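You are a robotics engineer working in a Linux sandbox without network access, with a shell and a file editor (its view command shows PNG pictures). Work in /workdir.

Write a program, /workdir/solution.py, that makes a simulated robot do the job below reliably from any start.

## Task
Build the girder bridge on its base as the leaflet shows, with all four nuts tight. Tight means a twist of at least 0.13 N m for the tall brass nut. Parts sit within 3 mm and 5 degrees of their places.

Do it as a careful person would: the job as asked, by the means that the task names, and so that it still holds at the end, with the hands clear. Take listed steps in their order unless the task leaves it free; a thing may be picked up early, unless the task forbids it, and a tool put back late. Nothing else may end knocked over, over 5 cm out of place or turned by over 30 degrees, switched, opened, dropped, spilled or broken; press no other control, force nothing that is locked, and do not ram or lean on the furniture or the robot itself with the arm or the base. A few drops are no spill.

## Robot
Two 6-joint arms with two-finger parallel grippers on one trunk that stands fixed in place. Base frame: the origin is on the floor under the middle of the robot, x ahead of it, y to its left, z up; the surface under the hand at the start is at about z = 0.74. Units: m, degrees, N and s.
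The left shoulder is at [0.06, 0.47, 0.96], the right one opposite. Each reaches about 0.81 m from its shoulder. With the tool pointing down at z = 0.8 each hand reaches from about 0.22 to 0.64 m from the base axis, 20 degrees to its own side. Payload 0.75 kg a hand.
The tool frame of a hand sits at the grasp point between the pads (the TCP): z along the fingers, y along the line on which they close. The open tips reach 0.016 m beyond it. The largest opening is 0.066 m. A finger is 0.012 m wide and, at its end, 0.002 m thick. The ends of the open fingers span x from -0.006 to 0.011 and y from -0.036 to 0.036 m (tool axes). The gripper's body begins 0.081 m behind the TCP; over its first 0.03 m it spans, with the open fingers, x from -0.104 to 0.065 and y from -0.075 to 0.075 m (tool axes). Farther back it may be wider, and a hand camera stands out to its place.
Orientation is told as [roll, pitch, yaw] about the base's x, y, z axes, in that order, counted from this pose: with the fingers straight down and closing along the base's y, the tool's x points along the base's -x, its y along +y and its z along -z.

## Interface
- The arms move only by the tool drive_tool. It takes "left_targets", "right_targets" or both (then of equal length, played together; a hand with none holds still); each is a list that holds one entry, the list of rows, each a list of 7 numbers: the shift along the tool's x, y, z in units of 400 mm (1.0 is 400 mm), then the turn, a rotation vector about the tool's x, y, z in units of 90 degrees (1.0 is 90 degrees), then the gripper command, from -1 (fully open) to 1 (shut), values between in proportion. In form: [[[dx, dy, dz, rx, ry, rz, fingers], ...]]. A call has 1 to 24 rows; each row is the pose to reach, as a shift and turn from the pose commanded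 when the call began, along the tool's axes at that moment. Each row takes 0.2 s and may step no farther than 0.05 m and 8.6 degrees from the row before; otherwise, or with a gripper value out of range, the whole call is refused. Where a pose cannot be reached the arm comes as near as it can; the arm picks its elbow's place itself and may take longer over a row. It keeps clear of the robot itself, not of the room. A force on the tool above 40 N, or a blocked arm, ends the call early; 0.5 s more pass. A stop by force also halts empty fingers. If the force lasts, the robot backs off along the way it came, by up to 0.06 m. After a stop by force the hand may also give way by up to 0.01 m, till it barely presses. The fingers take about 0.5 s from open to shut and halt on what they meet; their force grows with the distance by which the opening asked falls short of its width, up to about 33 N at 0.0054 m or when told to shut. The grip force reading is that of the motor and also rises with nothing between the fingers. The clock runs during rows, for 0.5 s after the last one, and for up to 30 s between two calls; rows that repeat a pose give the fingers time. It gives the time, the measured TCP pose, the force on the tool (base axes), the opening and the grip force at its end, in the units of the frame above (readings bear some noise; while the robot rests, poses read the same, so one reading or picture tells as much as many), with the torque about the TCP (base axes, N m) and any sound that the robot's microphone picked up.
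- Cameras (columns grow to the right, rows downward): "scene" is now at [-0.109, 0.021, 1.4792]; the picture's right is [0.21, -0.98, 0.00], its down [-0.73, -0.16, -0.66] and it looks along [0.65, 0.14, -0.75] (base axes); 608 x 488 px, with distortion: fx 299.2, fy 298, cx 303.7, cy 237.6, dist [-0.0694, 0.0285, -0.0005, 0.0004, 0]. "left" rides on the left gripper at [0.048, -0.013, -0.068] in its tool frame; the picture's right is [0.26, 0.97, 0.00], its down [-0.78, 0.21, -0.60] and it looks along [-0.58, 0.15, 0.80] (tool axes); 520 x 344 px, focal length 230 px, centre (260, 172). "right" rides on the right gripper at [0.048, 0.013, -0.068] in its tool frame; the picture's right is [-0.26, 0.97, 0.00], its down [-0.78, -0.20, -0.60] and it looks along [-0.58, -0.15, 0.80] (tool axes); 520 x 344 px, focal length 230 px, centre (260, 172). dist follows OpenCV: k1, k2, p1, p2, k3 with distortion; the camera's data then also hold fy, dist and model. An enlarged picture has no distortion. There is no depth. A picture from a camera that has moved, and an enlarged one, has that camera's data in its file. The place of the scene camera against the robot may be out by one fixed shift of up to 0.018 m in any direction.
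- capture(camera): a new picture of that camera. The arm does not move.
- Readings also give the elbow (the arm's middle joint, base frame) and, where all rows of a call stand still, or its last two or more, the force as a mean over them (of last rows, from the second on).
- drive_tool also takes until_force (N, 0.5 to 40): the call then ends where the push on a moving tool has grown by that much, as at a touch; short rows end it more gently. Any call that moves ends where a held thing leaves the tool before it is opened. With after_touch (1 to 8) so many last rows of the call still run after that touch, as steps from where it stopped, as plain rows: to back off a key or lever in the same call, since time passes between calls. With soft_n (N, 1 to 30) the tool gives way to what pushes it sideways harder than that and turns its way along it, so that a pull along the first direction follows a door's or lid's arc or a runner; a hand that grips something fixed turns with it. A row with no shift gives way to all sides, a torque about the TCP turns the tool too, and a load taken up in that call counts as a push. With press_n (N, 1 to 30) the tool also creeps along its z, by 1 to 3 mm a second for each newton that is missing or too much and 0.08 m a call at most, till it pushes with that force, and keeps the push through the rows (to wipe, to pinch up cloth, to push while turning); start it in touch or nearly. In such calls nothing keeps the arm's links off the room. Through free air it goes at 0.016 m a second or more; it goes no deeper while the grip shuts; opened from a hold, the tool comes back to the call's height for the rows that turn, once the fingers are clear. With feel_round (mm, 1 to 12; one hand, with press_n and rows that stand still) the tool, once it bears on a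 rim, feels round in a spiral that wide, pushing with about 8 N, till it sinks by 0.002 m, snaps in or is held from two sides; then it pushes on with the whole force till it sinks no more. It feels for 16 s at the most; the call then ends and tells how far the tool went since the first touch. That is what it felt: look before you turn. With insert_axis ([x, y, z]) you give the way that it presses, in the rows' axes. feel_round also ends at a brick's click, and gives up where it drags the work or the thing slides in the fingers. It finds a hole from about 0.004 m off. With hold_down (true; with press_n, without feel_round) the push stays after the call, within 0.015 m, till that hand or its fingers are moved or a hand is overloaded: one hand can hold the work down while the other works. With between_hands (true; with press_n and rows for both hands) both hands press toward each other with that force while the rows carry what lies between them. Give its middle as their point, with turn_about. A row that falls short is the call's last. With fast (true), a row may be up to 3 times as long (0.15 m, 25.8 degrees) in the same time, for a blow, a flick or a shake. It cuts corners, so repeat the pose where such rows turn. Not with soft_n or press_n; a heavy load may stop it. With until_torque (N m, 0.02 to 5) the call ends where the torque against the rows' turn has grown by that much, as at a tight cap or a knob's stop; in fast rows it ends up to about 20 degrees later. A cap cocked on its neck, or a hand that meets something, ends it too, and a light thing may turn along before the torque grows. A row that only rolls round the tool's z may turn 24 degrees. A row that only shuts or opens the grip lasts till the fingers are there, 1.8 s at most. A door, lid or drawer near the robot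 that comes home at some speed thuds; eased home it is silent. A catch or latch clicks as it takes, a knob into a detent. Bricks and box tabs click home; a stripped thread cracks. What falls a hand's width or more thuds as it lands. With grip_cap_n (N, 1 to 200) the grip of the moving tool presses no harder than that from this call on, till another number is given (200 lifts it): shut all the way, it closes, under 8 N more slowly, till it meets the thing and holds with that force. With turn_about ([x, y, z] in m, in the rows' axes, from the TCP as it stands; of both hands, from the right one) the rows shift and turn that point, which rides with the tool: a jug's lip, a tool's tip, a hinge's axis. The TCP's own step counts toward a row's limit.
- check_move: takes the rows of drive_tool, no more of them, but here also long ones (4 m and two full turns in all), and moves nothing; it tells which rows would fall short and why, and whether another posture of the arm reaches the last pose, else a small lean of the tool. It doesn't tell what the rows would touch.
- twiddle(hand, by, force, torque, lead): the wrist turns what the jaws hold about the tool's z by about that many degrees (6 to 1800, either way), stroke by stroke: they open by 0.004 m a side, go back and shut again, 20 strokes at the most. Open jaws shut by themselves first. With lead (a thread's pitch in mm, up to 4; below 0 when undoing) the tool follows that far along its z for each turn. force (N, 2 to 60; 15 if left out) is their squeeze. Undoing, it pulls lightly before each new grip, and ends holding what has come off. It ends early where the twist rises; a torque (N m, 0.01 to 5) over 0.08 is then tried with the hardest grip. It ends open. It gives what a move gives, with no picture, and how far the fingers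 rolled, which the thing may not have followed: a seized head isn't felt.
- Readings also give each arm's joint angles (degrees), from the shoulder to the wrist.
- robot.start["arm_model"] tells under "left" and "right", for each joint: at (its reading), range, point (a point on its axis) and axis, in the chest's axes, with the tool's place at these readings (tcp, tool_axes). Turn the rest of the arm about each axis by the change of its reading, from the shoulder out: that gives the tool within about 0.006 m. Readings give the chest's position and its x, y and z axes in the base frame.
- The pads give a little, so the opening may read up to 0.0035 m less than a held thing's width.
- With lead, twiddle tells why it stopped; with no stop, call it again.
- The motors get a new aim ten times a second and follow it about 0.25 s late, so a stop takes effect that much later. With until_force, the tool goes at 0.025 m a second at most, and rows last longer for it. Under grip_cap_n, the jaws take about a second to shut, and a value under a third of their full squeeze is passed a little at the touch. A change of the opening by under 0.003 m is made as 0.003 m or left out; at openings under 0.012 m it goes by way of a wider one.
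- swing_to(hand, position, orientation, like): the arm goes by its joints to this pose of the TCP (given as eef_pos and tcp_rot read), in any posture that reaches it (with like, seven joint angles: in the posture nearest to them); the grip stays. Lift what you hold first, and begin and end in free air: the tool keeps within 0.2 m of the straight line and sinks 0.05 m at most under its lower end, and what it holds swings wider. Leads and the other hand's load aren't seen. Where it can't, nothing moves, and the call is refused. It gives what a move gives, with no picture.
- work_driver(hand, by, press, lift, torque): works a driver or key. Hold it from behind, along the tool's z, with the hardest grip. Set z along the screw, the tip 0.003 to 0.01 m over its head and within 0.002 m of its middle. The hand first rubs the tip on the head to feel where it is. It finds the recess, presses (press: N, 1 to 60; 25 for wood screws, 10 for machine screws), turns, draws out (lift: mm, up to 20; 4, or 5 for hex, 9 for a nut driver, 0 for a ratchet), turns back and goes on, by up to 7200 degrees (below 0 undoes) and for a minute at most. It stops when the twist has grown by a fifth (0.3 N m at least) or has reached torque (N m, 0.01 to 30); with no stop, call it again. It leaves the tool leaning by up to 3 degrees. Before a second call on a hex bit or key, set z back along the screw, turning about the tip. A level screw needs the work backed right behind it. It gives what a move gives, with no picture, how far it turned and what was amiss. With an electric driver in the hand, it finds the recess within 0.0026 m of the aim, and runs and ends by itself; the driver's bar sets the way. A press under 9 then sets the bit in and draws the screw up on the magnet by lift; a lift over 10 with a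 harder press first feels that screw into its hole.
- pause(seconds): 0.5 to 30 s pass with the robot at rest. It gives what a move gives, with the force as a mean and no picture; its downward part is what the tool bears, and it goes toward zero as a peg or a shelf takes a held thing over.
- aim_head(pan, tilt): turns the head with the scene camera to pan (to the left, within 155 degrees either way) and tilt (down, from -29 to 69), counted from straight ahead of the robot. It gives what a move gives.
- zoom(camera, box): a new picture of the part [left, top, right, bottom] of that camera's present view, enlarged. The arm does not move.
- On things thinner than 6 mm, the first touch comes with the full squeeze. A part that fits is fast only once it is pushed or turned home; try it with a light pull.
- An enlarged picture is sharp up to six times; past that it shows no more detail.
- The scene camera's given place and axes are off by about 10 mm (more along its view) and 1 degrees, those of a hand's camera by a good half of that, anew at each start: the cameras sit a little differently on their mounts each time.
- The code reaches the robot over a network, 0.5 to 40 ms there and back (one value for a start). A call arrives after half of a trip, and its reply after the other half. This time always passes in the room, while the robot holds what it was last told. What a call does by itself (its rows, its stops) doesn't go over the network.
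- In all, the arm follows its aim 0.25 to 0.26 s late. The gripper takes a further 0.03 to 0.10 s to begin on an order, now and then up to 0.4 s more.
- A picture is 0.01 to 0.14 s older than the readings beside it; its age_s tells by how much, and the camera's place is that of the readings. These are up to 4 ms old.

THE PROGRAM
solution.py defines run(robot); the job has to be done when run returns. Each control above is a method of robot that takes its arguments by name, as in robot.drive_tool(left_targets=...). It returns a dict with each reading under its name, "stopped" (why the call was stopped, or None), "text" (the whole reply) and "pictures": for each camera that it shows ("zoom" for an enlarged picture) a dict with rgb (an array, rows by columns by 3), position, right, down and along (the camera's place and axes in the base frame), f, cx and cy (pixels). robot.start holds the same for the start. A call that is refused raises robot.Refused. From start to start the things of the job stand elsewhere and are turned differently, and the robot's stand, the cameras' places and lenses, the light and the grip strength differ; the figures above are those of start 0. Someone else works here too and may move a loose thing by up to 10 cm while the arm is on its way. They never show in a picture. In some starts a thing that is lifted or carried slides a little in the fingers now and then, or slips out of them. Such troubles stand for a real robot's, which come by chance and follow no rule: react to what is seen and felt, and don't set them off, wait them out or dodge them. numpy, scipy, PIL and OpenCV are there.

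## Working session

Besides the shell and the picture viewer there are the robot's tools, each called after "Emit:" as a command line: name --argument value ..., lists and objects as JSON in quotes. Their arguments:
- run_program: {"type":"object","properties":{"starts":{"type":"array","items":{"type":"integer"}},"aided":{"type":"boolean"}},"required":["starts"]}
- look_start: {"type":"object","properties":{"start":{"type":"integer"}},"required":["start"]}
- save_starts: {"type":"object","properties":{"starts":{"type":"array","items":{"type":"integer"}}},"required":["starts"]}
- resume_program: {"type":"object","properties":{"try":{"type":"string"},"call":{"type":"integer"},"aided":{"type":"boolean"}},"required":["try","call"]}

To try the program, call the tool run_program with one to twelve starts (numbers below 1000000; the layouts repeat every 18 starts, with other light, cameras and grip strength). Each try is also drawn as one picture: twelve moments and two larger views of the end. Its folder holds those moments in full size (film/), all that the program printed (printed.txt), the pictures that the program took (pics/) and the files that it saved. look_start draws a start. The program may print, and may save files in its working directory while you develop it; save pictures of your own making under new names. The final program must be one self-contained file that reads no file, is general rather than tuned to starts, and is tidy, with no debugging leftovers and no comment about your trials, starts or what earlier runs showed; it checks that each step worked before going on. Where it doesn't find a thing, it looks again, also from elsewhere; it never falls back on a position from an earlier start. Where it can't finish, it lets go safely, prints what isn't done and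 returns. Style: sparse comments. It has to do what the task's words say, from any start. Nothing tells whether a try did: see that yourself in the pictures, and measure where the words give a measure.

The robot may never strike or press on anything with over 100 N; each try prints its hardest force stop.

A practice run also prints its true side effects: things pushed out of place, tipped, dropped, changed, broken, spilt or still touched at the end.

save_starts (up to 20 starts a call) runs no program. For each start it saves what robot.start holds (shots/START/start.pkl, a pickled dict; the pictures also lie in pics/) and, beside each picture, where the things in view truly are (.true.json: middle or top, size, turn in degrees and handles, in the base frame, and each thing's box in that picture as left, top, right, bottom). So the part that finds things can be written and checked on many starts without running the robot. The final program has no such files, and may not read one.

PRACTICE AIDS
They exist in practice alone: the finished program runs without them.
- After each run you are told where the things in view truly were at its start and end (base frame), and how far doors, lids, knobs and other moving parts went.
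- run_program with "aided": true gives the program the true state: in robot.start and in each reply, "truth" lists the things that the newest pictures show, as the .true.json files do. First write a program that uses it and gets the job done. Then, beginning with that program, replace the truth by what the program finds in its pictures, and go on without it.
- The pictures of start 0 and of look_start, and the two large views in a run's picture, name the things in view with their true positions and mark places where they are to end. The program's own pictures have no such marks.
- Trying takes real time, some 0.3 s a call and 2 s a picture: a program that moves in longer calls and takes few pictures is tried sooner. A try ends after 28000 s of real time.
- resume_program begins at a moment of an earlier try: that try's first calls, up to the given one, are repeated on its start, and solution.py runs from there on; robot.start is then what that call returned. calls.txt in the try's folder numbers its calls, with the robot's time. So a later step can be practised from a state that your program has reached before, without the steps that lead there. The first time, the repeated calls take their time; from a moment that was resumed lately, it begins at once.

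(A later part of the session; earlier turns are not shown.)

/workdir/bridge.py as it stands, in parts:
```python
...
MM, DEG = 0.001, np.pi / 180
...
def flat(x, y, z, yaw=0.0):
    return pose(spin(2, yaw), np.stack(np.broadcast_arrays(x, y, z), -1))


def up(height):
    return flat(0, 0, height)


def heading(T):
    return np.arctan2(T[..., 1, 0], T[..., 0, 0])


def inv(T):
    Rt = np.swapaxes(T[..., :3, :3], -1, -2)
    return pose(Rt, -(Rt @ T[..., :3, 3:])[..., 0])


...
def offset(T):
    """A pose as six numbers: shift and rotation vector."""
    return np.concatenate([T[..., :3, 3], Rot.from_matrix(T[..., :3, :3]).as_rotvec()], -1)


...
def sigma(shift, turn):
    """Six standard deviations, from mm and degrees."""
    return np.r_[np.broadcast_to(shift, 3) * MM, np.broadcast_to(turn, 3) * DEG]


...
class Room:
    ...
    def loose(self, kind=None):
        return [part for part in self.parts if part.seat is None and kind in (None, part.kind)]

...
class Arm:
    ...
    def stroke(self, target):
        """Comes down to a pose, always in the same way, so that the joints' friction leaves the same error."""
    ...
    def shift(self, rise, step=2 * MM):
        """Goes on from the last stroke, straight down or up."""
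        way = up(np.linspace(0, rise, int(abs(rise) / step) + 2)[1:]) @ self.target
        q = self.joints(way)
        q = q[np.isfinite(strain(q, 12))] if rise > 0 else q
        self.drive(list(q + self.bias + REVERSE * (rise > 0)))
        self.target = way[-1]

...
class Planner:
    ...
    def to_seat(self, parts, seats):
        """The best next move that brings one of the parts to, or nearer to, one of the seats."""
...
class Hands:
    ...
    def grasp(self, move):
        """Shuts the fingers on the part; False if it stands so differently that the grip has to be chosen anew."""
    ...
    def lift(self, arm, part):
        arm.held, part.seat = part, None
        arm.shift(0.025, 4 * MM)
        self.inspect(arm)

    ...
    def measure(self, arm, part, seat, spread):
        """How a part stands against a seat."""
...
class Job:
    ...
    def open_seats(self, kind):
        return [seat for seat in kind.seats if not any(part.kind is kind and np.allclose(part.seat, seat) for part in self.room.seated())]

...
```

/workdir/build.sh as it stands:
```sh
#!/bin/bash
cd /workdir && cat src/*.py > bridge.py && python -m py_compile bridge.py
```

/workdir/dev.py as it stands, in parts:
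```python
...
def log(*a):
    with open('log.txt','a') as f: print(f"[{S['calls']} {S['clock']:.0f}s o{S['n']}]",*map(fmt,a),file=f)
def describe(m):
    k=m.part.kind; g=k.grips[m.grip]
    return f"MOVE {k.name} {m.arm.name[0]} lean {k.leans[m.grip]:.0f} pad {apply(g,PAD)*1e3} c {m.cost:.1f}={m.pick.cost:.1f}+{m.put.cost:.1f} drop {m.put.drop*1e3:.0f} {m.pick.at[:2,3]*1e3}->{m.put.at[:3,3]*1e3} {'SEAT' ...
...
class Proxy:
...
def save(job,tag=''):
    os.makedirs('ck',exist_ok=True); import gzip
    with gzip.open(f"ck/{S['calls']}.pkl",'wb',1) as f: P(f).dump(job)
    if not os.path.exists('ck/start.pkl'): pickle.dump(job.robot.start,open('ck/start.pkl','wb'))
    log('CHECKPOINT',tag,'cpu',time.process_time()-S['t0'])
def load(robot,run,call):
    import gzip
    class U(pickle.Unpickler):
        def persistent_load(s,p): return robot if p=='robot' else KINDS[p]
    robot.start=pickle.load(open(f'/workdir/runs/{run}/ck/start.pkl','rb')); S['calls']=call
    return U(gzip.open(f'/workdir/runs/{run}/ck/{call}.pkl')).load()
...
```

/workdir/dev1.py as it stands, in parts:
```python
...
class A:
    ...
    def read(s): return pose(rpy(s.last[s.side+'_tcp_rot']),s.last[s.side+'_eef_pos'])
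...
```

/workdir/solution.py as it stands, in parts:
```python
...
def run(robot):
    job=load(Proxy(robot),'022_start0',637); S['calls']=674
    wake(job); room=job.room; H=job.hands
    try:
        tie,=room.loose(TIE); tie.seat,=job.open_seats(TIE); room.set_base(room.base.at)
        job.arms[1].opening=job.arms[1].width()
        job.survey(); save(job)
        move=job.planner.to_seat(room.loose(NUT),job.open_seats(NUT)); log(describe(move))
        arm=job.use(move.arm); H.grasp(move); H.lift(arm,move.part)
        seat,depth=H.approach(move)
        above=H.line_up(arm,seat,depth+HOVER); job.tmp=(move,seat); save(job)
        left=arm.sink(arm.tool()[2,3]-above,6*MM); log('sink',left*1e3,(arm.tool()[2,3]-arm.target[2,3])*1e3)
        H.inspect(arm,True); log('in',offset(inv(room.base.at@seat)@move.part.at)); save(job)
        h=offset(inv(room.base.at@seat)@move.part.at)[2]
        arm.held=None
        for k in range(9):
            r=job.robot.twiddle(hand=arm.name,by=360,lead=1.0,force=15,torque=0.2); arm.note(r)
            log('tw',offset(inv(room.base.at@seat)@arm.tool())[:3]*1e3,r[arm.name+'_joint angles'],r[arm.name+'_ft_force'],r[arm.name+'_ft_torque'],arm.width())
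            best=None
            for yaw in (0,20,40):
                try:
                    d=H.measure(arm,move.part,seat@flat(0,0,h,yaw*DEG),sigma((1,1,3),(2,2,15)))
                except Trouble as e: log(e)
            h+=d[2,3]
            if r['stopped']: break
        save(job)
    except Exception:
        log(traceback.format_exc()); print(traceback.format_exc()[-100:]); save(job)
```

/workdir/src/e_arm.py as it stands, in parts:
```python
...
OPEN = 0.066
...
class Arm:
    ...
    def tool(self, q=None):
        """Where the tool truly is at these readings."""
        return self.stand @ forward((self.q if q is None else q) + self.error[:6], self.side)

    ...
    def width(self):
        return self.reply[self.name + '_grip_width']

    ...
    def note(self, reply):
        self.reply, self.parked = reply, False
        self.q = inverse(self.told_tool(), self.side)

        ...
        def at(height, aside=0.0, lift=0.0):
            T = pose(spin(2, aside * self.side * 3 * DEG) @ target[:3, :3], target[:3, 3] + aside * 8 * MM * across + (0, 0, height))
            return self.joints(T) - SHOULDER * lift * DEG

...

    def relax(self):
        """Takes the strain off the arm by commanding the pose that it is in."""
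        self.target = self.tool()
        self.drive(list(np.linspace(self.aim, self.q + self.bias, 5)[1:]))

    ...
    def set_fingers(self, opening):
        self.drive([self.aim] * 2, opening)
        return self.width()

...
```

View /workdir/v/a.png

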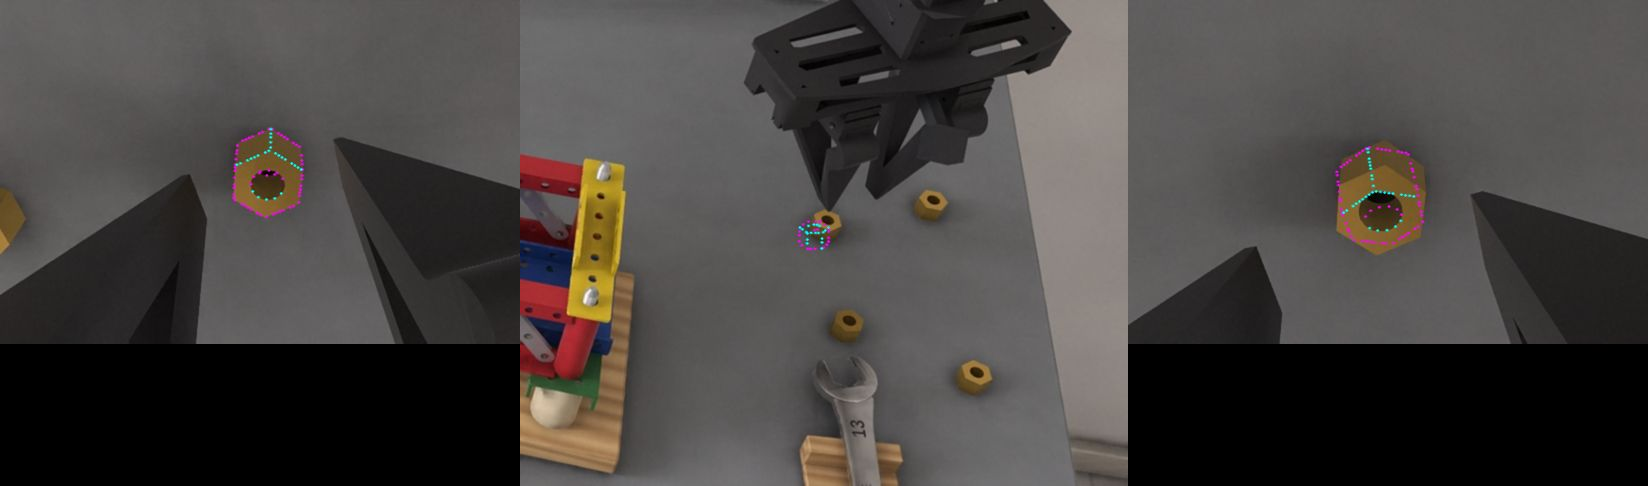

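```bash
cd /workdir; python - <<'E'
s=open('solution.py').read()
s=s.replace('''        move=job.planner.to_seat(room.loose(NUT),job.open_seats(NUT)); log(describe(move))
        arm=job.use(move.arm); H.grasp(move); H.lift(arm,move.part)
''','''        while 1:
            move=job.planner.to_seat(room.loose(NUT),job.open_seats(NUT)); log(describe(move))
            arm=job.use(move.arm)
            if H.grasp(move): break
        H.lift(arm,move.part)
''')
open('solution.py','w').write(s)
E
```

```text
(no output)
```

Emit:
resume_program --try "022_start0" --call 674

```text
start 0: the program ran to its end; ended at 1015 s after 56 calls; force stops 0; side effects: bridge tie2 is still touched; picture: runs/025_start0/film.png
truly, at the start (base frame, m): bridge base middle [0.528, -0.025, 0.798], turned -90.0 degrees; cream pier middle [0.651, 0.213, 0.758], turned 172.0 degrees; cream pier middle [0.695, 0.276, 0.758], turned -94.0 degrees; cream pier middle [0.559, 0.312, 0.758], turned -140.0 degrees; cream pier middle [0.624, 0.13, 0.758], turned 175.0 degrees; green cross girder middle [0.527, 0.168, 0.75], turned 3.0 degrees; green cross girder middle [0.368, 0.154, 0.75], turned -14.0 degrees; blue bridge deck middle [0.413, -0.025, 0.746], turned -90.0 degrees; red side truss middle [0.352, -0.072, 0.77], turned 83.0 degrees; red side truss middle [0.284, 0.038, 0.77], turned 91.0 degrees; yellow top tie middle [0.3, 0.303, 0.746], turned -102.0 degrees; yellow top tie middle [0.406, 0.326, 0.746], turned -105.0 degrees; yellow top tie middle [0.744, 0.364, 0.746], turned 18.0 degrees; yellow top tie middle [0.351, 0.269, 0.746], turned -88.0 degrees; tall brass nut middle [0.476, -0.239, 0.745], turned 135.0 degrees; tall brass nut middle [0.542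, -0.232, 0.745], turned -141.0 degrees
truly, at the end (base frame, m): bridge base middle [0.428, 0.008, 0.798], turned -93.0 degrees; cream pier middle [0.385, -0.092, 0.774], turned -126.0 degrees; cream pier middle [0.396, 0.111, 0.774], turned -173.0 degrees; cream pier middle [0.472, 0.107, 0.774], turned 140.0 degrees; green cross girder middle [0.433, 0.11, 0.792], turned -3.0 degrees; green cross girder middle [0.423, -0.093, 0.792], turned 177.0 degrees; blue bridge deck middle [0.427, 0.009, 0.799], turned -93.0 degrees; red side truss middle [0.466, 0.006, 0.824], turned 87.0 degrees; red side truss middle [0.39, 0.009, 0.824], turned 87.0 degrees; yellow top tie middle [0.431, 0.041, 0.851], turned -3.0 degrees; yellow top tie middle [0.427, -0.027, 0.851], turned 177.0 degrees; yellow top tie middle [0.424, -0.094, 0.852], turned -3.0 degrees; yellow top tie middle [0.433, 0.109, 0.851], turned -2.0 degrees; tall brass nut middle [0.385, -0.092, 0.858], turned -72.0 degrees; tall brass nut middle [0.542, -0.232, 0.745], turned -141.0 degrees; tall brass nut middle [0.455, -0.3, 0.745], turned 158.0 degrees
```

```bash
cd /workdir; grep -v "locate\| base \|over False" runs/025_start0/log.txt | cut -c1-330 | tail -50
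```

```text
[692 905s o0] survey [430.3  12.5] -92.74 missing [0, 0, 0, 0, 0, 0]
[692 905s o0] CHECKPOINT  cpu 3.75
[692 905s o0] MOVE nut r lean 0 pad [-2.5  0.   2.5] c 1.6=0.0+1.6 drop 0 [ 543.6 -227.1]->[387.4 -87.2 846.6] SEAT
[695 914s o3] MOVE nut r lean 0 pad [-2.5  0.   2.5] c 1.6=0.0+1.6 drop 0 [ 477.2 -234.7]->[387.4 -87.2 846.6] SEAT
[698 920s o6]  align 0.83 [-0.6 -0.5  0.4  0.2 -0.2  5.9] 88.36
[700 923s o7]  align 0.95 [ 0.2  0.9  0.5 -0.   0.1 -0.1] 88.35
[701 925s o7]  down [ 0.9  1.7  0.8 -0.2  0.3  0. ] [-1.8  0.5 -0.8]
[702 926s o7]  width 12.00 13.00 32.40
[705 928s o8]  inspect 0 1.00 [ 0.3 -0.  -0.   0.1 -0.  -0.2] hand [0. 0. 0. 0. 0. 0.] 12.00
[710 933s o10]  inspect 0 1.00 [ 0.1  0.  -0.2  0.4 -0.2  0. ] hand [0. 0. 0. 0. 0. 0.] 12.00
[716 942s o12]  inspect 0 0.90 [ 0.1 -0.  -0.1  0.3  0.3 -0.2] hand [0. 0. 0. 0. 0. 0.] 12.00
[716 942s o12]  over True 0.27 -0.18 0.62 [ 0.3 -0.1] [0.2, -0.3, -0.3, 0.1, 0.2, -0.2] 76.11
[716 942s o12] CHECKPOINT  cpu 5.62
[717 945s o12] sink 7.00 6.52
[720 945s o14]  inspect 0 1.00 [ 0.2  0.1 -0.1 -0.1 -0.5  0. ] hand [0. 0. 0. 0. 0. 0.] 12.00
[720 945s o14] in [-0.8  0.9  7.1 -0.3 -0.3  0.3]
[720 945s o14] CHECKPOINT  cpu 6.32
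[721 1014s o14] !! twiddle the force on the tool changed by as much as was asked; the commanded pose is now the measured one ['stopped: the force on the tool changed by as much as was asked; the commanded pose is now the measured one', 'fingers rolled: 208.0', 'strokes: 5']
[721 1014s o14] tw [ 0.4  0.6 28.1] [47.3, 34.5, 0.0, 74.5, 5.4, 72.6, 175.2] [-0.1, -0.6, 1.4] [-0.02, -0.26, -0.07] 0.07
[724 1014s o16]  check 0.90 [-0.2  0.3 -0.8  0.3  0.  -9.6]
[727 1014s o18]  check 0.89 [-0.1  0.3 -0.7  0.2 -0.2 30.3]
[730 1014s o20]  check 0.89 [-0.1  0.4 -0.8  0.2 -0.2 10.3]
[730 1014s o20] CHECKPOINT  cpu 8.16
```

```bash
cd /workdir; ls runs/025_start0/film; python -c "
import cv2,numpy as np
r='runs/025_start0/o/%d.jpg'
a=cv2.imread(r%14); b=cv2.imread(r%16)
cv2.imwrite('v/a.png',np.vstack([a,b]))"; tail -12 runs/025_start0/calls.txt | head -4
```

```text
00_897s.png
01_897s.png
02_945s.png
03_945s.png
04_945s.png
05_945s.png
06_1014s.png
07_1014s.png
08_1014s.png
09_1014s.png
10_1015s.png
11_1015s.png
719 944.8 s zoom
720 944.9 s capture
721 1013.7 s twiddle
722 1013.7 s zoom
```

View /workdir/v/a.png

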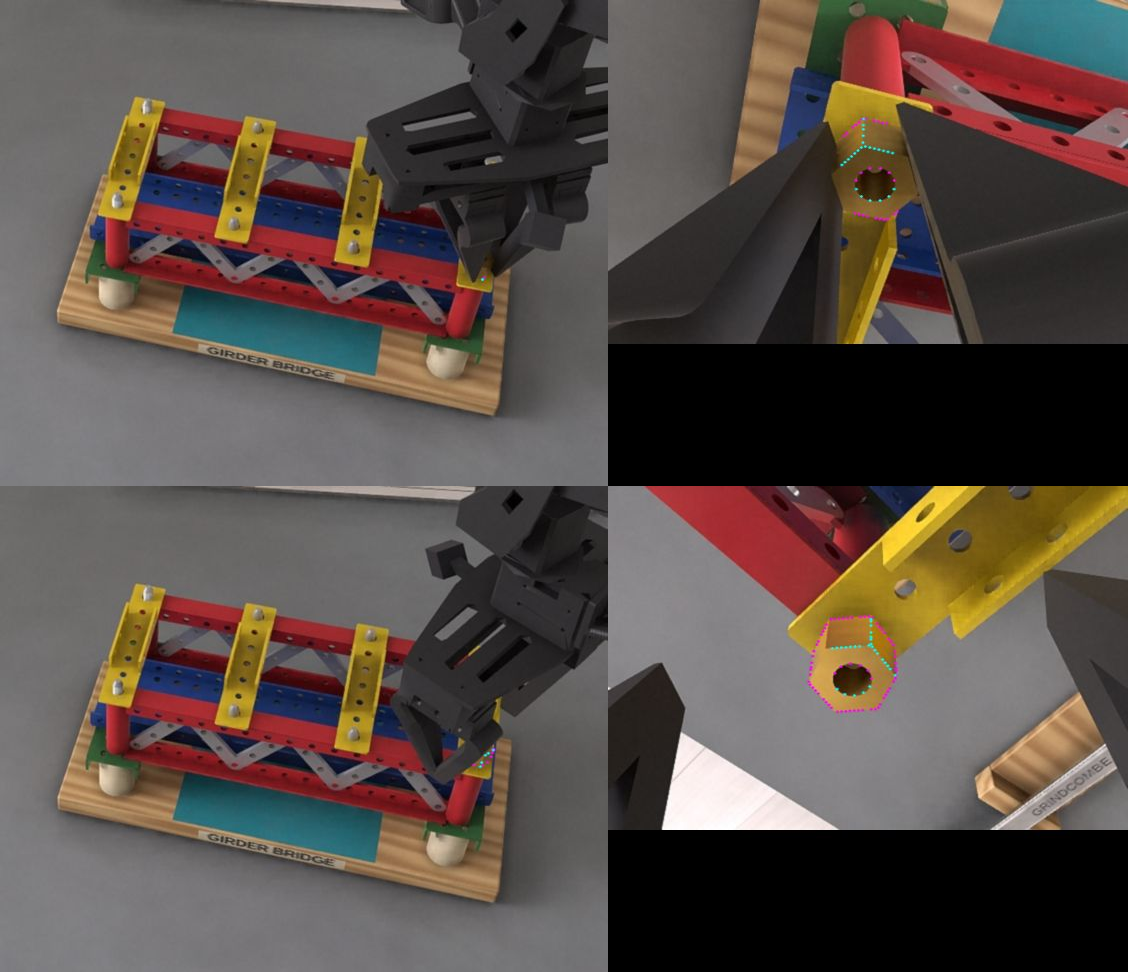

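```bash
cd /workdir
python - <<'E'
s=open('src/e_arm.py').read()
s=s.replace('''    def relax(self):''','''    def roll(self, angle, step=20 * DEG, **options):
        """Turns the tool about its own axis, clockwise as seen from above; tells whether it was stopped."""
        turns = np.linspace(0, angle, int(abs(angle) / step) + 2)[1:]
        rows = [[0, 0, 0, 0, 0, turn / (90 * DEG), 1 - 2 * self.opening / OPEN] for turn in turns]
        self.note(self.robot.drive_tool(**{self.name + '_targets': [rows]}, **options))
        self.aim, self.target = self.aim - np.eye(6)[5] * self.side * angle, self.target @ flat(0, 0, 0, angle)
        if self.reply['stopped']:
            self.aim, self.adrift = self.q, True
        return bool(self.reply['stopped'])

    def relax(self):''')
open('src/e_arm.py','w').write(s)
E
./build.sh; cat > solution.py <<'E'
import sys; sys.path.insert(0,'/workdir')
from dev import *
def run(robot):
    job=load(Proxy(robot),'025_start0',720); room=job.room; H=job.hands
    move,seat=job.tmp; arm=move.arm; nut=move.part
    def st(tag):
        r=arm.reply; log(tag,offset(inv(room.base.at@seat)@arm.tool())[:3]*1e3,(arm.aim-arm.q)/DEG,round(arm.q[5]/DEG),r[arm.name+'_ft_force'],r[arm.name+'_ft_torque'],arm.width()*1e3,r[arm.name+'_grasp_force'])
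    try:
        st('start')
        arm.roll(-(arm.aim[5]*-arm.side+150*DEG)); st('back')
        arm.held=None; h=7*MM
        for k in range(10):
            for j in range(3):
                s=arm.roll(100*DEG,10*DEG if k>5 else 20*DEG,until_torque=0.2); st(' fwd')
                if s: break
            if s: break
            arm.set_fingers(0.019)
            yaw=heading(inv(room.base.at@seat)@arm.tool())
            d=H.measure(arm,nut,seat@flat(0,0,h,yaw),sigma((1,1,3),(2,2,15))); h+=d[2,3]; log('h',h*1e3)
            arm.roll(-300*DEG); st('rewound')
            arm.set_fingers(0); save(job)
        save(job)
    except Exception:
        log(traceback.format_exc()); print(traceback.format_exc()[-100:]); save(job)
E
```

```text
(no output)
```

Emit:
resume_program --try "025_start0" --call 720

```text
start 0: the program ran to its end; ended at 970 s after 17 calls; force stops 0; side effects: bridge base is still touched; bridge tie2 is still touched; picture: runs/026_start0/film.png
truly, at the start (base frame, m): bridge base middle [0.528, -0.025, 0.798], turned -90.0 degrees; cream pier middle [0.651, 0.213, 0.758], turned 172.0 degrees; cream pier middle [0.695, 0.276, 0.758], turned -94.0 degrees; cream pier middle [0.559, 0.312, 0.758], turned -140.0 degrees; cream pier middle [0.624, 0.13, 0.758], turned 175.0 degrees; green cross girder middle [0.527, 0.168, 0.75], turned 3.0 degrees; green cross girder middle [0.368, 0.154, 0.75], turned -14.0 degrees; blue bridge deck middle [0.413, -0.025, 0.746], turned -90.0 degrees; red side truss middle [0.352, -0.072, 0.77], turned 83.0 degrees; red side truss middle [0.284, 0.038, 0.77], turned 91.0 degrees; yellow top tie middle [0.3, 0.303, 0.746], turned -102.0 degrees; yellow top tie middle [0.406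, 0.326, 0.746], turned -105.0 degrees; yellow top tie middle [0.744, 0.364, 0.746], turned 18.0 degrees; yellow top tie middle [0.351, 0.269, 0.746], turned -88.0 degrees; tall brass nut middle [0.476, -0.239, 0.745], turned 135.0 degrees; tall brass nut middle [0.542, -0.232, 0.745], turned -141.0 degrees
truly, at the end (base frame, m): bridge base middle [0.431, 0.008, 0.798], turned -92.0 degrees; cream pier middle [0.39, -0.092, 0.774], turned -125.0 degrees; cream pier middle [0.396, 0.111, 0.774], turned -172.0 degrees; cream pier middle [0.472, 0.109, 0.774], turned 141.0 degrees; green cross girder middle [0.434, 0.11, 0.792], turned -2.0 degrees; green cross girder middle [0.427, -0.093, 0.792], turned 178.0 degrees; blue bridge deck middle [0.43, 0.009, 0.799], turned -92.0 degrees; red side truss middle [0.469, 0.007, 0.824], turned 88.0 degrees; red side truss middle [0.393, 0.01, 0.824], turned 88.0 degrees; yellow top tie middle [0.432, 0.042, 0.851], turned -2.0 degrees; yellow top tie middle [0.429, -0.026, 0.851], turned 178.0 degrees; yellow top tie middle [0.428, -0.095, 0.853], turned -2.0 degrees; yellow top tie middle [0.434, 0.11, 0.851], turned -2.0 degrees; tall brass nut middle [0.334, -0.01, 0.745], turned 16.0 degrees; tall brass nut middle [0.542, -0.232, 0.745], turned -141.0 degrees; tall brass nut middle [0.455, -0.3, 0.745], turned 158.0 degrees
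.kind.name} is not to be seen in its place')
bridge.Trouble: the nut is not to be seen in its place
```

```bash
cd /workdir; grep -v "locate\| base \|over False\|CHECKP" runs/026_start0/log.txt | tr -s ' ' | cut -c1-200 | head -64
```

```text
[720 0s o0] start [-1.1 0.8 24.3] [ 0.1 -0. 0.5 -0.1 -1.2 -0.1] 25 [1.7, 1.1, 14.7] [-0.26, 0.26, -0.1] 12.00 32.60
[721 947s o0] !! drive_tool stopped in row 8 (right hand): the held thing left the tool; the commanded pose is now the measured one ['stopped in row 8 (right hand): the held thing left the tool; the c
[721 947s o0] back [ 2.7 -11.5 22.8] [0. 0. 0. 0. 0. 0.] -109 [-0.1, -0.6, 0.9] [-0.14, 0.0, 0.1] 0.00 26.20
[722 949s o0] fwd [ 3.9 -11.4 22.9] [ 2. -29.1 75.9 4.8 12.7 -9.9] -9 [2.0, 0.5, -0.2] [0.03, 0.03, 0.09] 0.00 25.90
[723 951s o0] fwd [ 5.3 -14.4 23.1] [ 0.4 -0.1 0.2 0.1 0.2 0.2] 90 [3.1, 2.2, 1.0] [-0.08, 0.05, 0.09] 0.00 25.90
[724 952s o0] !! drive_tool None ['right hand out of reach, approached as far as the arm can: row 6 (row 6: joint 6 at its end (1 is at the shoulder); short by 0.001 m and 15.0 degrees)']
[724 952s o0] fwd [ 3.6 -12.8 22.8] [ 0.3 -0.1 0.1 -0.3 -0. 15.6] 175 [0.1, -0.3, -1.0] [0.01, -0.16, 0.09] 0.00 26.10
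[728 958s o2] check 0.97 [ 0.6 0.4 0.1 -3.4 -1.5 1.4]
[728 958s o2] h 7.10
[729 962s o2] rewound [ 8.3 -27.6 25.8] [ 1.7 0.5 -0.2 0.5 0.2 14.4] -124 [0.1, -4.3, 1.0] [-0.06, -0.15, -0.1] 18.60 0.10
[731 965s o2] fwd [ 3.6 -13.5 25.5] [ 0.3 0.5 -0.2 -0.4 0.2 15.9] -25 [-2.9, -2.9, 1.8] [-0.05, -0.02, 0.09] 0.00 25.90
[732 967s o2] fwd [ 4.3 -13.3 25.2] [ 0.3 0.4 -0.2 -0.3 0.4 15.5] 75 [0.4, 0.1, 1.1] [0.05, 0.02, 0.07] 0.00 26.40
[733 969s o2] fwd [ 4.2 -13.4 25.1] [ 0.3 0.4 -0.2 -0.3 0.4 15.7] 175 [0.8, -0.7, 1.6] [-0.04, 0.07, 0.09] 0.00 25.90
[737 970s o4] check 0.46 [ 3.4 2. 0.6 -1.2 1.2 1.7]
[737 970s o4] Traceback (most recent call last):
 File "solution.py", line 19, in run
 d=H.measure(arm,nut,seat@flat(0,0,h,yaw),sigma((1,1,3),(2,2,15))); h+=d[2,3]; log('h',h*1e3)
 File "/workdir/bridge.py", line 1496, in measure
 raise Trouble(f'the {part.kind.name} is not to be seen in its place')
bridge.Trouble: the nut is not to be seen in its place
```

```bash
cd /workdir; cat > solution.py <<'E'
import sys; sys.path.insert(0,'/workdir')
from dev import *
def run(robot):
    job=load(Proxy(robot),'025_start0',720); room=job.room; H=job.hands
    move,seat=job.tmp; arm=move.arm; nut=move.part
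    arm.shift(0.035,4*MM); arm.stroke(up(-0.005)@arm.target); p0=arm.tool()[:3,3]; q0=arm.q.copy()
    def st(tag):
        r=arm.reply; log(tag,(arm.tool()[:3,3]-p0)*1e3,(arm.q-q0)[:5]/DEG,round((arm.aim[5]-arm.q[5])/DEG,1),round(arm.q[5]/DEG),r[arm.name+'_ft_torque'][2])
    try:
        for step in (20,7,3):
            st(f'start {step}')
            arm.roll(-(arm.aim[5]*-arm.side+150*DEG),max(step,8)*DEG); st('back')
            for d in (1,-1):
                for j in range(5): arm.roll(d*60*DEG,step*DEG); st(' %d'%d)
            arm.roll(160*DEG,8*DEG)
    except Exception:
        log(traceback.format_exc()); print(traceback.format_exc()[-100:]); save(job)
E
```

```text
(no output)
```

Emit:
resume_program --try "025_start0" --call 720

```text
start 0: the program ran to its end; ended at 1058 s after 38 calls; force stops 0; side effects: bridge nut0 is still touched; picture: runs/027_start0/film.png
truly, at the start (base frame, m): bridge base middle [0.528, -0.025, 0.798], turned -90.0 degrees; cream pier middle [0.651, 0.213, 0.758], turned 172.0 degrees; cream pier middle [0.695, 0.276, 0.758], turned -94.0 degrees; cream pier middle [0.559, 0.312, 0.758], turned -140.0 degrees; cream pier middle [0.624, 0.13, 0.758], turned 175.0 degrees; green cross girder middle [0.527, 0.168, 0.75], turned 3.0 degrees; green cross girder middle [0.368, 0.154, 0.75], turned -14.0 degrees; blue bridge deck middle [0.413, -0.025, 0.746], turned -90.0 degrees; red side truss middle [0.352, -0.072, 0.77], turned 83.0 degrees; red side truss middle [0.284, 0.038, 0.77], turned 91.0 degrees; yellow top tie middle [0.3, 0.303, 0.746], turned -102.0 degrees; yellow top tie middle [0.406, 0.326, 0.746], turned -105.0 degrees; yellow top tie middle [0.744, 0.364, 0.746],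 turned 18.0 degrees; yellow top tie middle [0.351, 0.269, 0.746], turned -88.0 degrees; tall brass nut middle [0.476, -0.239, 0.745], turned 135.0 degrees; tall brass nut middle [0.542, -0.232, 0.745], turned -141.0 degrees
truly, at the end (base frame, m): bridge base middle [0.427, 0.007, 0.798], turned -93.0 degrees; cream pier middle [0.385, -0.092, 0.774], turned -126.0 degrees; cream pier middle [0.395, 0.111, 0.774], turned -174.0 degrees; cream pier middle [0.471, 0.107, 0.774], turned 139.0 degrees; green cross girder middle [0.432, 0.109, 0.792], turned -3.0 degrees; green cross girder middle [0.422, -0.094, 0.792], turned 177.0 degrees; blue bridge deck middle [0.427, 0.008, 0.799], turned -93.0 degrees; red side truss middle [0.466, 0.005, 0.824], turned 87.0 degrees; red side truss middle [0.39, 0.009, 0.824], turned 87.0 degrees; yellow top tie middle [0.43, 0.04, 0.851], turned -3.0 degrees; yellow top tie middle [0.426, -0.027, 0.851], turned 177.0 degrees; yellow top tie middle [0.423, -0.095, 0.851], turned -3.0 degrees; yellow top tie middle [0.433, 0.109, 0.851], turned -3.0 degrees; tall brass nut middle [0.385, -0.093, 0.872], turned 133.0 degrees; tall brass nut middle [0.542, -0.232, 0.745], turned -141.0 degrees; tall brass nut middle [0.568, -0.289, 0.745], turned 56.0 degrees
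```

```bash
cd /workdir; cat runs/027_start0/log.txt | tr -s ' ' | cut -c1-200 | head -64
```

```text
[722 950s o0] start 20 [0. 0. 0.] [0. 0. 0. 0. 0.] -0.00 25 -0.10
[723 952s o0] back [-0.2 -1.3 -2.3] [-0. 0.1 0.2 -0.1 -0.1] -0.70 -149 -0.08
[724 954s o0] 1 [-0.8 -1.9 -2.5] [-0. 0.1 0.3 -0.2 0.1] 0.50 -91 0.05
[725 955s o0] 1 [-0.5 -1.5 -2.6] [-0. 0.1 0.4 -0.2 -0.1] 0.70 -31 0.10
[726 956s o0] 1 [-1.4 -2.6 -2.9] [ 0. 0.1 0.5 -0.2 0.1] 0.40 30 0.11
[727 958s o0] 1 [-1.1 -2.3 -2.8] [ 0. 0.1 0.4 -0.3 0.1] 0.40 90 0.09
[728 959s o0] 1 [-1.4 -2.1 -3. ] [-0. 0.1 0.4 -0.1 0. ] 0.60 149 0.11
[729 960s o0] -1 [-1.8 -2.3 -3. ] [ 0. 0.1 0.4 -0. 0.2] -0.50 90 -0.06
[730 962s o0] -1 [-1.7 -2.2 -3. ] [-0. 0.1 0.4 0. 0.2] -0.90 31 -0.12
[731 963s o0] -1 [-1.1 -1.8 -3. ] [-0.1 0.2 0.3 0. 0. ] -0.50 -30 -0.11
[732 964s o0] -1 [-0.9 -2. -3.1] [-0. 0.2 0.3 -0.1 0.1] -0.90 -89 -0.10
[733 966s o0] -1 [-1. -2.2 -3.1] [-0. 0.2 0.3 -0.1 0.2] -0.90 -149 -0.13
[734 970s o0] start 7 [-1. -2.2 -3.5] [-0. 0.2 0.3 -0.1 0.1] 0.50 9 0.15
[735 975s o0] back [-1.3 -2.1 -3.5] [-0. 0.2 0.3 -0.1 0.2] -0.70 -149 -0.13
[736 977s o0] 1 [-0.6 -1.1 -3.8] [-0. 0.2 0.4 -0. -0.3] 0.40 -90 0.11
[737 980s o0] 1 [-1.3 -2.6 -4.3] [-0. 0.3 0.3 -0.1 0.2] 0.50 -31 0.12
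[738 982s o0] 1 [-1. -1.8 -5.3] [-0. 0.4 0.4 -0.1 -0.2] 0.20 30 0.10
[739 984s o0] 1 [-1.8 -2.1 -5.3] [-0. 0.4 0.3 0.1 0.2] 0.70 89 0.11
[740 987s o0] 1 [-1.6 -2.3 -5.3] [-0. 0.4 0.5 0. 0. ] 0.50 150 0.10
[741 989s o0] -1 [-1.9 -2.7 -5.3] [-0. 0.4 0.4 -0. 0.3] -0.40 90 -0.12
[742 991s o0] -1 [-1. -1.7 -5.3] [-0. 0.4 0.4 -0. -0.2] -0.70 31 -0.13
[743 994s o0] -1 [-1.8 -3.2 -5.2] [-0. 0.4 0.4 -0.2 0.3] -0.70 -29 -0.14
[744 996s o0] -1 [-1.6 -2.1 -5.4] [-0. 0.4 0.4 0.1 0. ] -0.30 -90 -0.09
[745 998s o0] -1 [-1.7 -2.3 -5.3] [-0. 0.4 0.3 0. 0.2] -0.20 -150 -0.07
[746 1003s o0] start 3 [-1.2 -2.1 -5.3] [ 0. 0.3 0.5 -0.1 -0.2] 0.60 9 0.14
[747 1008s o0] back [-1.6 -1.9 -5.5] [-0. 0.4 0.4 0.1 -0. ] -0.40 -150 -0.12
[748 1012s o0] 1 [-1.8 -2.4 -5.7] [ 0. 0.4 0.4 -0. 0.1] 0.70 -91 0.10
[749 1017s o0] 1 [-1.4 -2.3 -5.7] [-0. 0.4 0.5 -0.1 -0.1] 0.40 -30 0.08
[750 1021s o0] 1 [-0.8 -1.6 -5.4] [ 0. 0.4 0.4 -0.1 -0.2] 0.40 30 0.14
[751 1026s o0] 1 [-1.6 -2.1 -5.3] [ 0. 0.4 0.4 -0. -0. ] 0.30 90 0.11
[752 1030s o0] 1 [-1.8 -1.9 -5.3] [0. 0.4 0.4 0. 0. ] 0.50 150 0.12
[753 1035s o0] -1 [-1.4 -2.4 -5.7] [-0. 0.4 0.5 -0.1 -0. ] -0.60 91 -0.11
[754 1039s o0] -1 [-1.5 -2.1 -5.6] [ 0. 0.4 0.5 -0.1 -0.1] -0.50 30 -0.14
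[755 1044s o0] -1 [-2.6 -3.6 -5.5] [ 0. 0.3 0.5 -0.1 0.4] -0.50 -29 -0.11
[756 1048s o0] -1 [-1.5 -1.6 -5. ] [-0. 0.4 0.4 0.1 -0.1] -0.00 -90 -0.09
[757 1053s o0] -1 [-1.4 -1.9 -5. ] [-0. 0.3 0.4 0. -0. ] -0.30 -150 -0.07
```

```bash
cd /workdir
sed -i 's/self.drive(list(np.linspace(self.aim, self.q + self.bias, 5)\[1:\]))/self.drive(list(np.linspace(self.aim, self.q + self.bias + 0.4 * REVERSE, 4)[1:]))/' src/e_arm.py; ./build.sh; cat > solution.py <<'E'
import sys; sys.path.insert(0,'/workdir')
from dev import *
def run(robot):
    job=load(Proxy(robot),'025_start0',720); room=job.room; H=job.hands
    move,seat=job.tmp; arm=move.arm; nut=move.part
    def st(tag):
        r=arm.reply; log(tag,offset(inv(room.base.at@seat)@arm.tool())[:3]*1e3,round(arm.q[5]/DEG),r[arm.name+'_ft_force'],r[arm.name+'_ft_torque'][2],arm.width()*1e3)
    try:
        arm.held=None; h=7*MM
        for k in range(11):
            room_left=150*DEG+arm.side*arm.aim[5]
            n=int(room_left/(100*DEG)-0.01)+1
            for j in range(n):
                s=arm.roll(room_left/n,12*DEG,until_torque=0.2); st(' fwd')
                if s or arm.width()<0.005: break
            if s or arm.width()<0.005: break
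            arm.relax()
            arm.set_fingers(0.019)
            yaw=heading(inv(room.base.at@seat)@arm.tool())
            d=H.measure(arm,nut,seat@flat(0,0,h,yaw),sigma((1,1,3),(2,2,15))); h+=d[2,3]; log('h',h*1e3)
            arm.roll(-300*DEG); st('rewound')
            arm.set_fingers(0); save(job)
        save(job)
    except Exception:
        log(traceback.format_exc()); print(traceback.format_exc()[-100:]); save(job)
E
```

```text
(no output)
```

Emit:
resume_program --try "025_start0" --call 720

```text
start 0: the program ran to its end; ended at 1015 s after 47 calls; force stops 0; side effects: none; picture: runs/028_start0/film.png
truly, at the start (base frame, m): bridge base middle [0.528, -0.025, 0.798], turned -90.0 degrees; cream pier middle [0.651, 0.213, 0.758], turned 172.0 degrees; cream pier middle [0.695, 0.276, 0.758], turned -94.0 degrees; cream pier middle [0.559, 0.312, 0.758], turned -140.0 degrees; cream pier middle [0.624, 0.13, 0.758], turned 175.0 degrees; green cross girder middle [0.527, 0.168, 0.75], turned 3.0 degrees; green cross girder middle [0.368, 0.154, 0.75], turned -14.0 degrees; blue bridge deck middle [0.413, -0.025, 0.746], turned -90.0 degrees; red side truss middle [0.352, -0.072, 0.77], turned 83.0 degrees; red side truss middle [0.284, 0.038, 0.77], turned 91.0 degrees; yellow top tie middle [0.3, 0.303, 0.746], turned -102.0 degrees; yellow top tie middle [0.406, 0.326, 0.746], turned -105.0 degrees; yellow top tie middle [0.744, 0.364, 0.746], turned 18.0 degrees; yellow top tie middle [0.351, 0.269, 0.746], turned -88.0 degrees; tall brass nut middle [0.476, -0.239, 0.745], turned 135.0 degrees; tall brass nut middle [0.542, -0.232, 0.745], turned -141.0 degrees
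truly, at the end (base frame, m): bridge base middle [0.427, 0.007, 0.798], turned -93.0 degrees; cream pier middle [0.461, -0.097, 0.774], turned 153.0 degrees; cream pier middle [0.385, -0.093, 0.774], turned -126.0 degrees; cream pier middle [0.394, 0.11, 0.774], turned -173.0 degrees; cream pier middle [0.47, 0.106, 0.774], turned 140.0 degrees; green cross girder middle [0.431, 0.108, 0.792], turned -3.0 degrees; green cross girder middle [0.422, -0.095, 0.792], turned 177.0 degrees; blue bridge deck middle [0.426, 0.007, 0.799], turned -93.0 degrees; red side truss middle [0.465, 0.005, 0.824], turned 87.0 degrees; red side truss middle [0.389, 0.008, 0.824], turned 87.0 degrees; yellow top tie middle [0.429, 0.04, 0.851], turned -3.0 degrees; yellow top tie middle [0.426, -0.028, 0.851], turned 177.0 degrees; yellow top tie middle [0.423, -0.095, 0.851], turned -3.0 degrees; yellow top tie middle [0.432, 0.108, 0.851], turned -2.0 degrees; tall brass nut middle [0.384, -0.093, 0.855], turned -38.0 degrees; tall brass nut middle [0.542, -0.232, 0.745], turned -141.0 degrees
.kind.name} is not to be seen in its place')
bridge.Trouble: the nut is not to be seen in its place
```

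```bash
cd /workdir; grep -v " base \|CHECKP" runs/028_start0/log.txt | tr -s ' ' | cut -c1-160 | head -64
```

```text
[721 948s o0] fwd [-0.9 1.6 24.3] 87 [-0.4, -1.4, 10.9] 0.16 12.00
[722 950s o0] fwd [-0. 1.2 24. ] 150 [3.8, 2.5, 13.0] 0.14 12.00
[727 952s o2] check 0.88 [ 0.8 0.5 -0.8 -0.6 0.8 0.3]
[727 952s o2] h 6.18
[728 956s o2] rewound [-0.9 1.2 23.6] -150 [-1.8, -3.2, -0.2] -0.09 18.90
[730 960s o2] fwd [-0.1 1.5 23.5] -51 [-1.3, -2.4, -0.5] 0.12 12.00
[731 962s o2] fwd [ 0.2 1. 23.2] 49 [-1.8, -2.1, -1.2] 0.14 12.00
[732 965s o2] fwd [-0.3 0.8 22.8] 150 [1.9, 1.9, 3.0] 0.09 12.00
[737 967s o4] check 0.91 [ 0.5 0.5 -1.2 -0.7 0.7 -0. ]
[737 967s o4] h 4.97
[738 971s o4] rewound [-1.4 -0.3 22.3] -150 [-4.7, -4.3, 0.3] -0.11 18.90
[740 976s o4] fwd [-0.1 1.6 22.2] -51 [-1.1, -1.0, -0.5] 0.12 12.00
[741 978s o4] fwd [ 0.4 -0.4 21.8] 49 [-3.2, -5.4, -0.5] 0.07 12.00
[742 980s o4] fwd [-1.9 -0.8 21.9] 149 [-0.5, -1.0, 1.4] 0.09 12.30
[747 982s o6] check 0.91 [ 0.2 0.4 -1. -0.7 0.6 -0.2]
[747 982s o6] h 3.99
[748 987s o6] rewound [-1.4 -1.2 22.1] -150 [-4.1, -4.6, 0.6] -0.10 19.20
[750 992s o6] fwd [-0.1 1.1 21.8] -51 [5.8, 6.3, 1.3] 0.14 13.80
[751 994s o6] fwd [ 0.7 -0.6 21.6] 49 [4.7, 2.8, 1.2] 0.05 13.80
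[752 996s o6] fwd [-1.4 -1. 21.5] 149 [0.9, 0.2, 0.1] 0.15 13.80
[757 999s o8] check 0.88 [ 0.4 0.4 -0.8 -1.3 0.4 -27.7]
[757 999s o8] h 3.18
[758 1003s o8] rewound [-0.6 -0.5 22.5] -150 [0.6, 2.1, 2.5] -0.10 18.90
[760 1008s o8] fwd [-0.4 0.4 22. ] -51 [-1.7, -2.2, 0.2] 0.05 13.80
[761 1010s o8] fwd [-0.1 0. 21.8] 49 [-1.6, -2.2, 0.8] 0.10 13.80
[762 1013s o8] fwd [-0.4 -0.1 21.5] 149 [1.9, 1.6, 2.0] 0.09 13.80
[767 1015s o10] check 0.34 [ 0.2 -0.1 -0.2 -3.1 1.6 -7.9]
[767 1015s o10] Traceback (most recent call last):
 File "solution.py", line 20, in run
 d=H.measure(arm,nut,seat@flat(0,0,h,yaw),sigma((1,1,3),(2,2,15))); h+=d[2,3]; log('h',h*1e3)
 File "/workdir/bridge.py", line 1496, in measure
 raise Trouble(f'the {part.kind.name} is not to be seen in its place')
bridge.Trouble: the nut is not to be seen in its place
```

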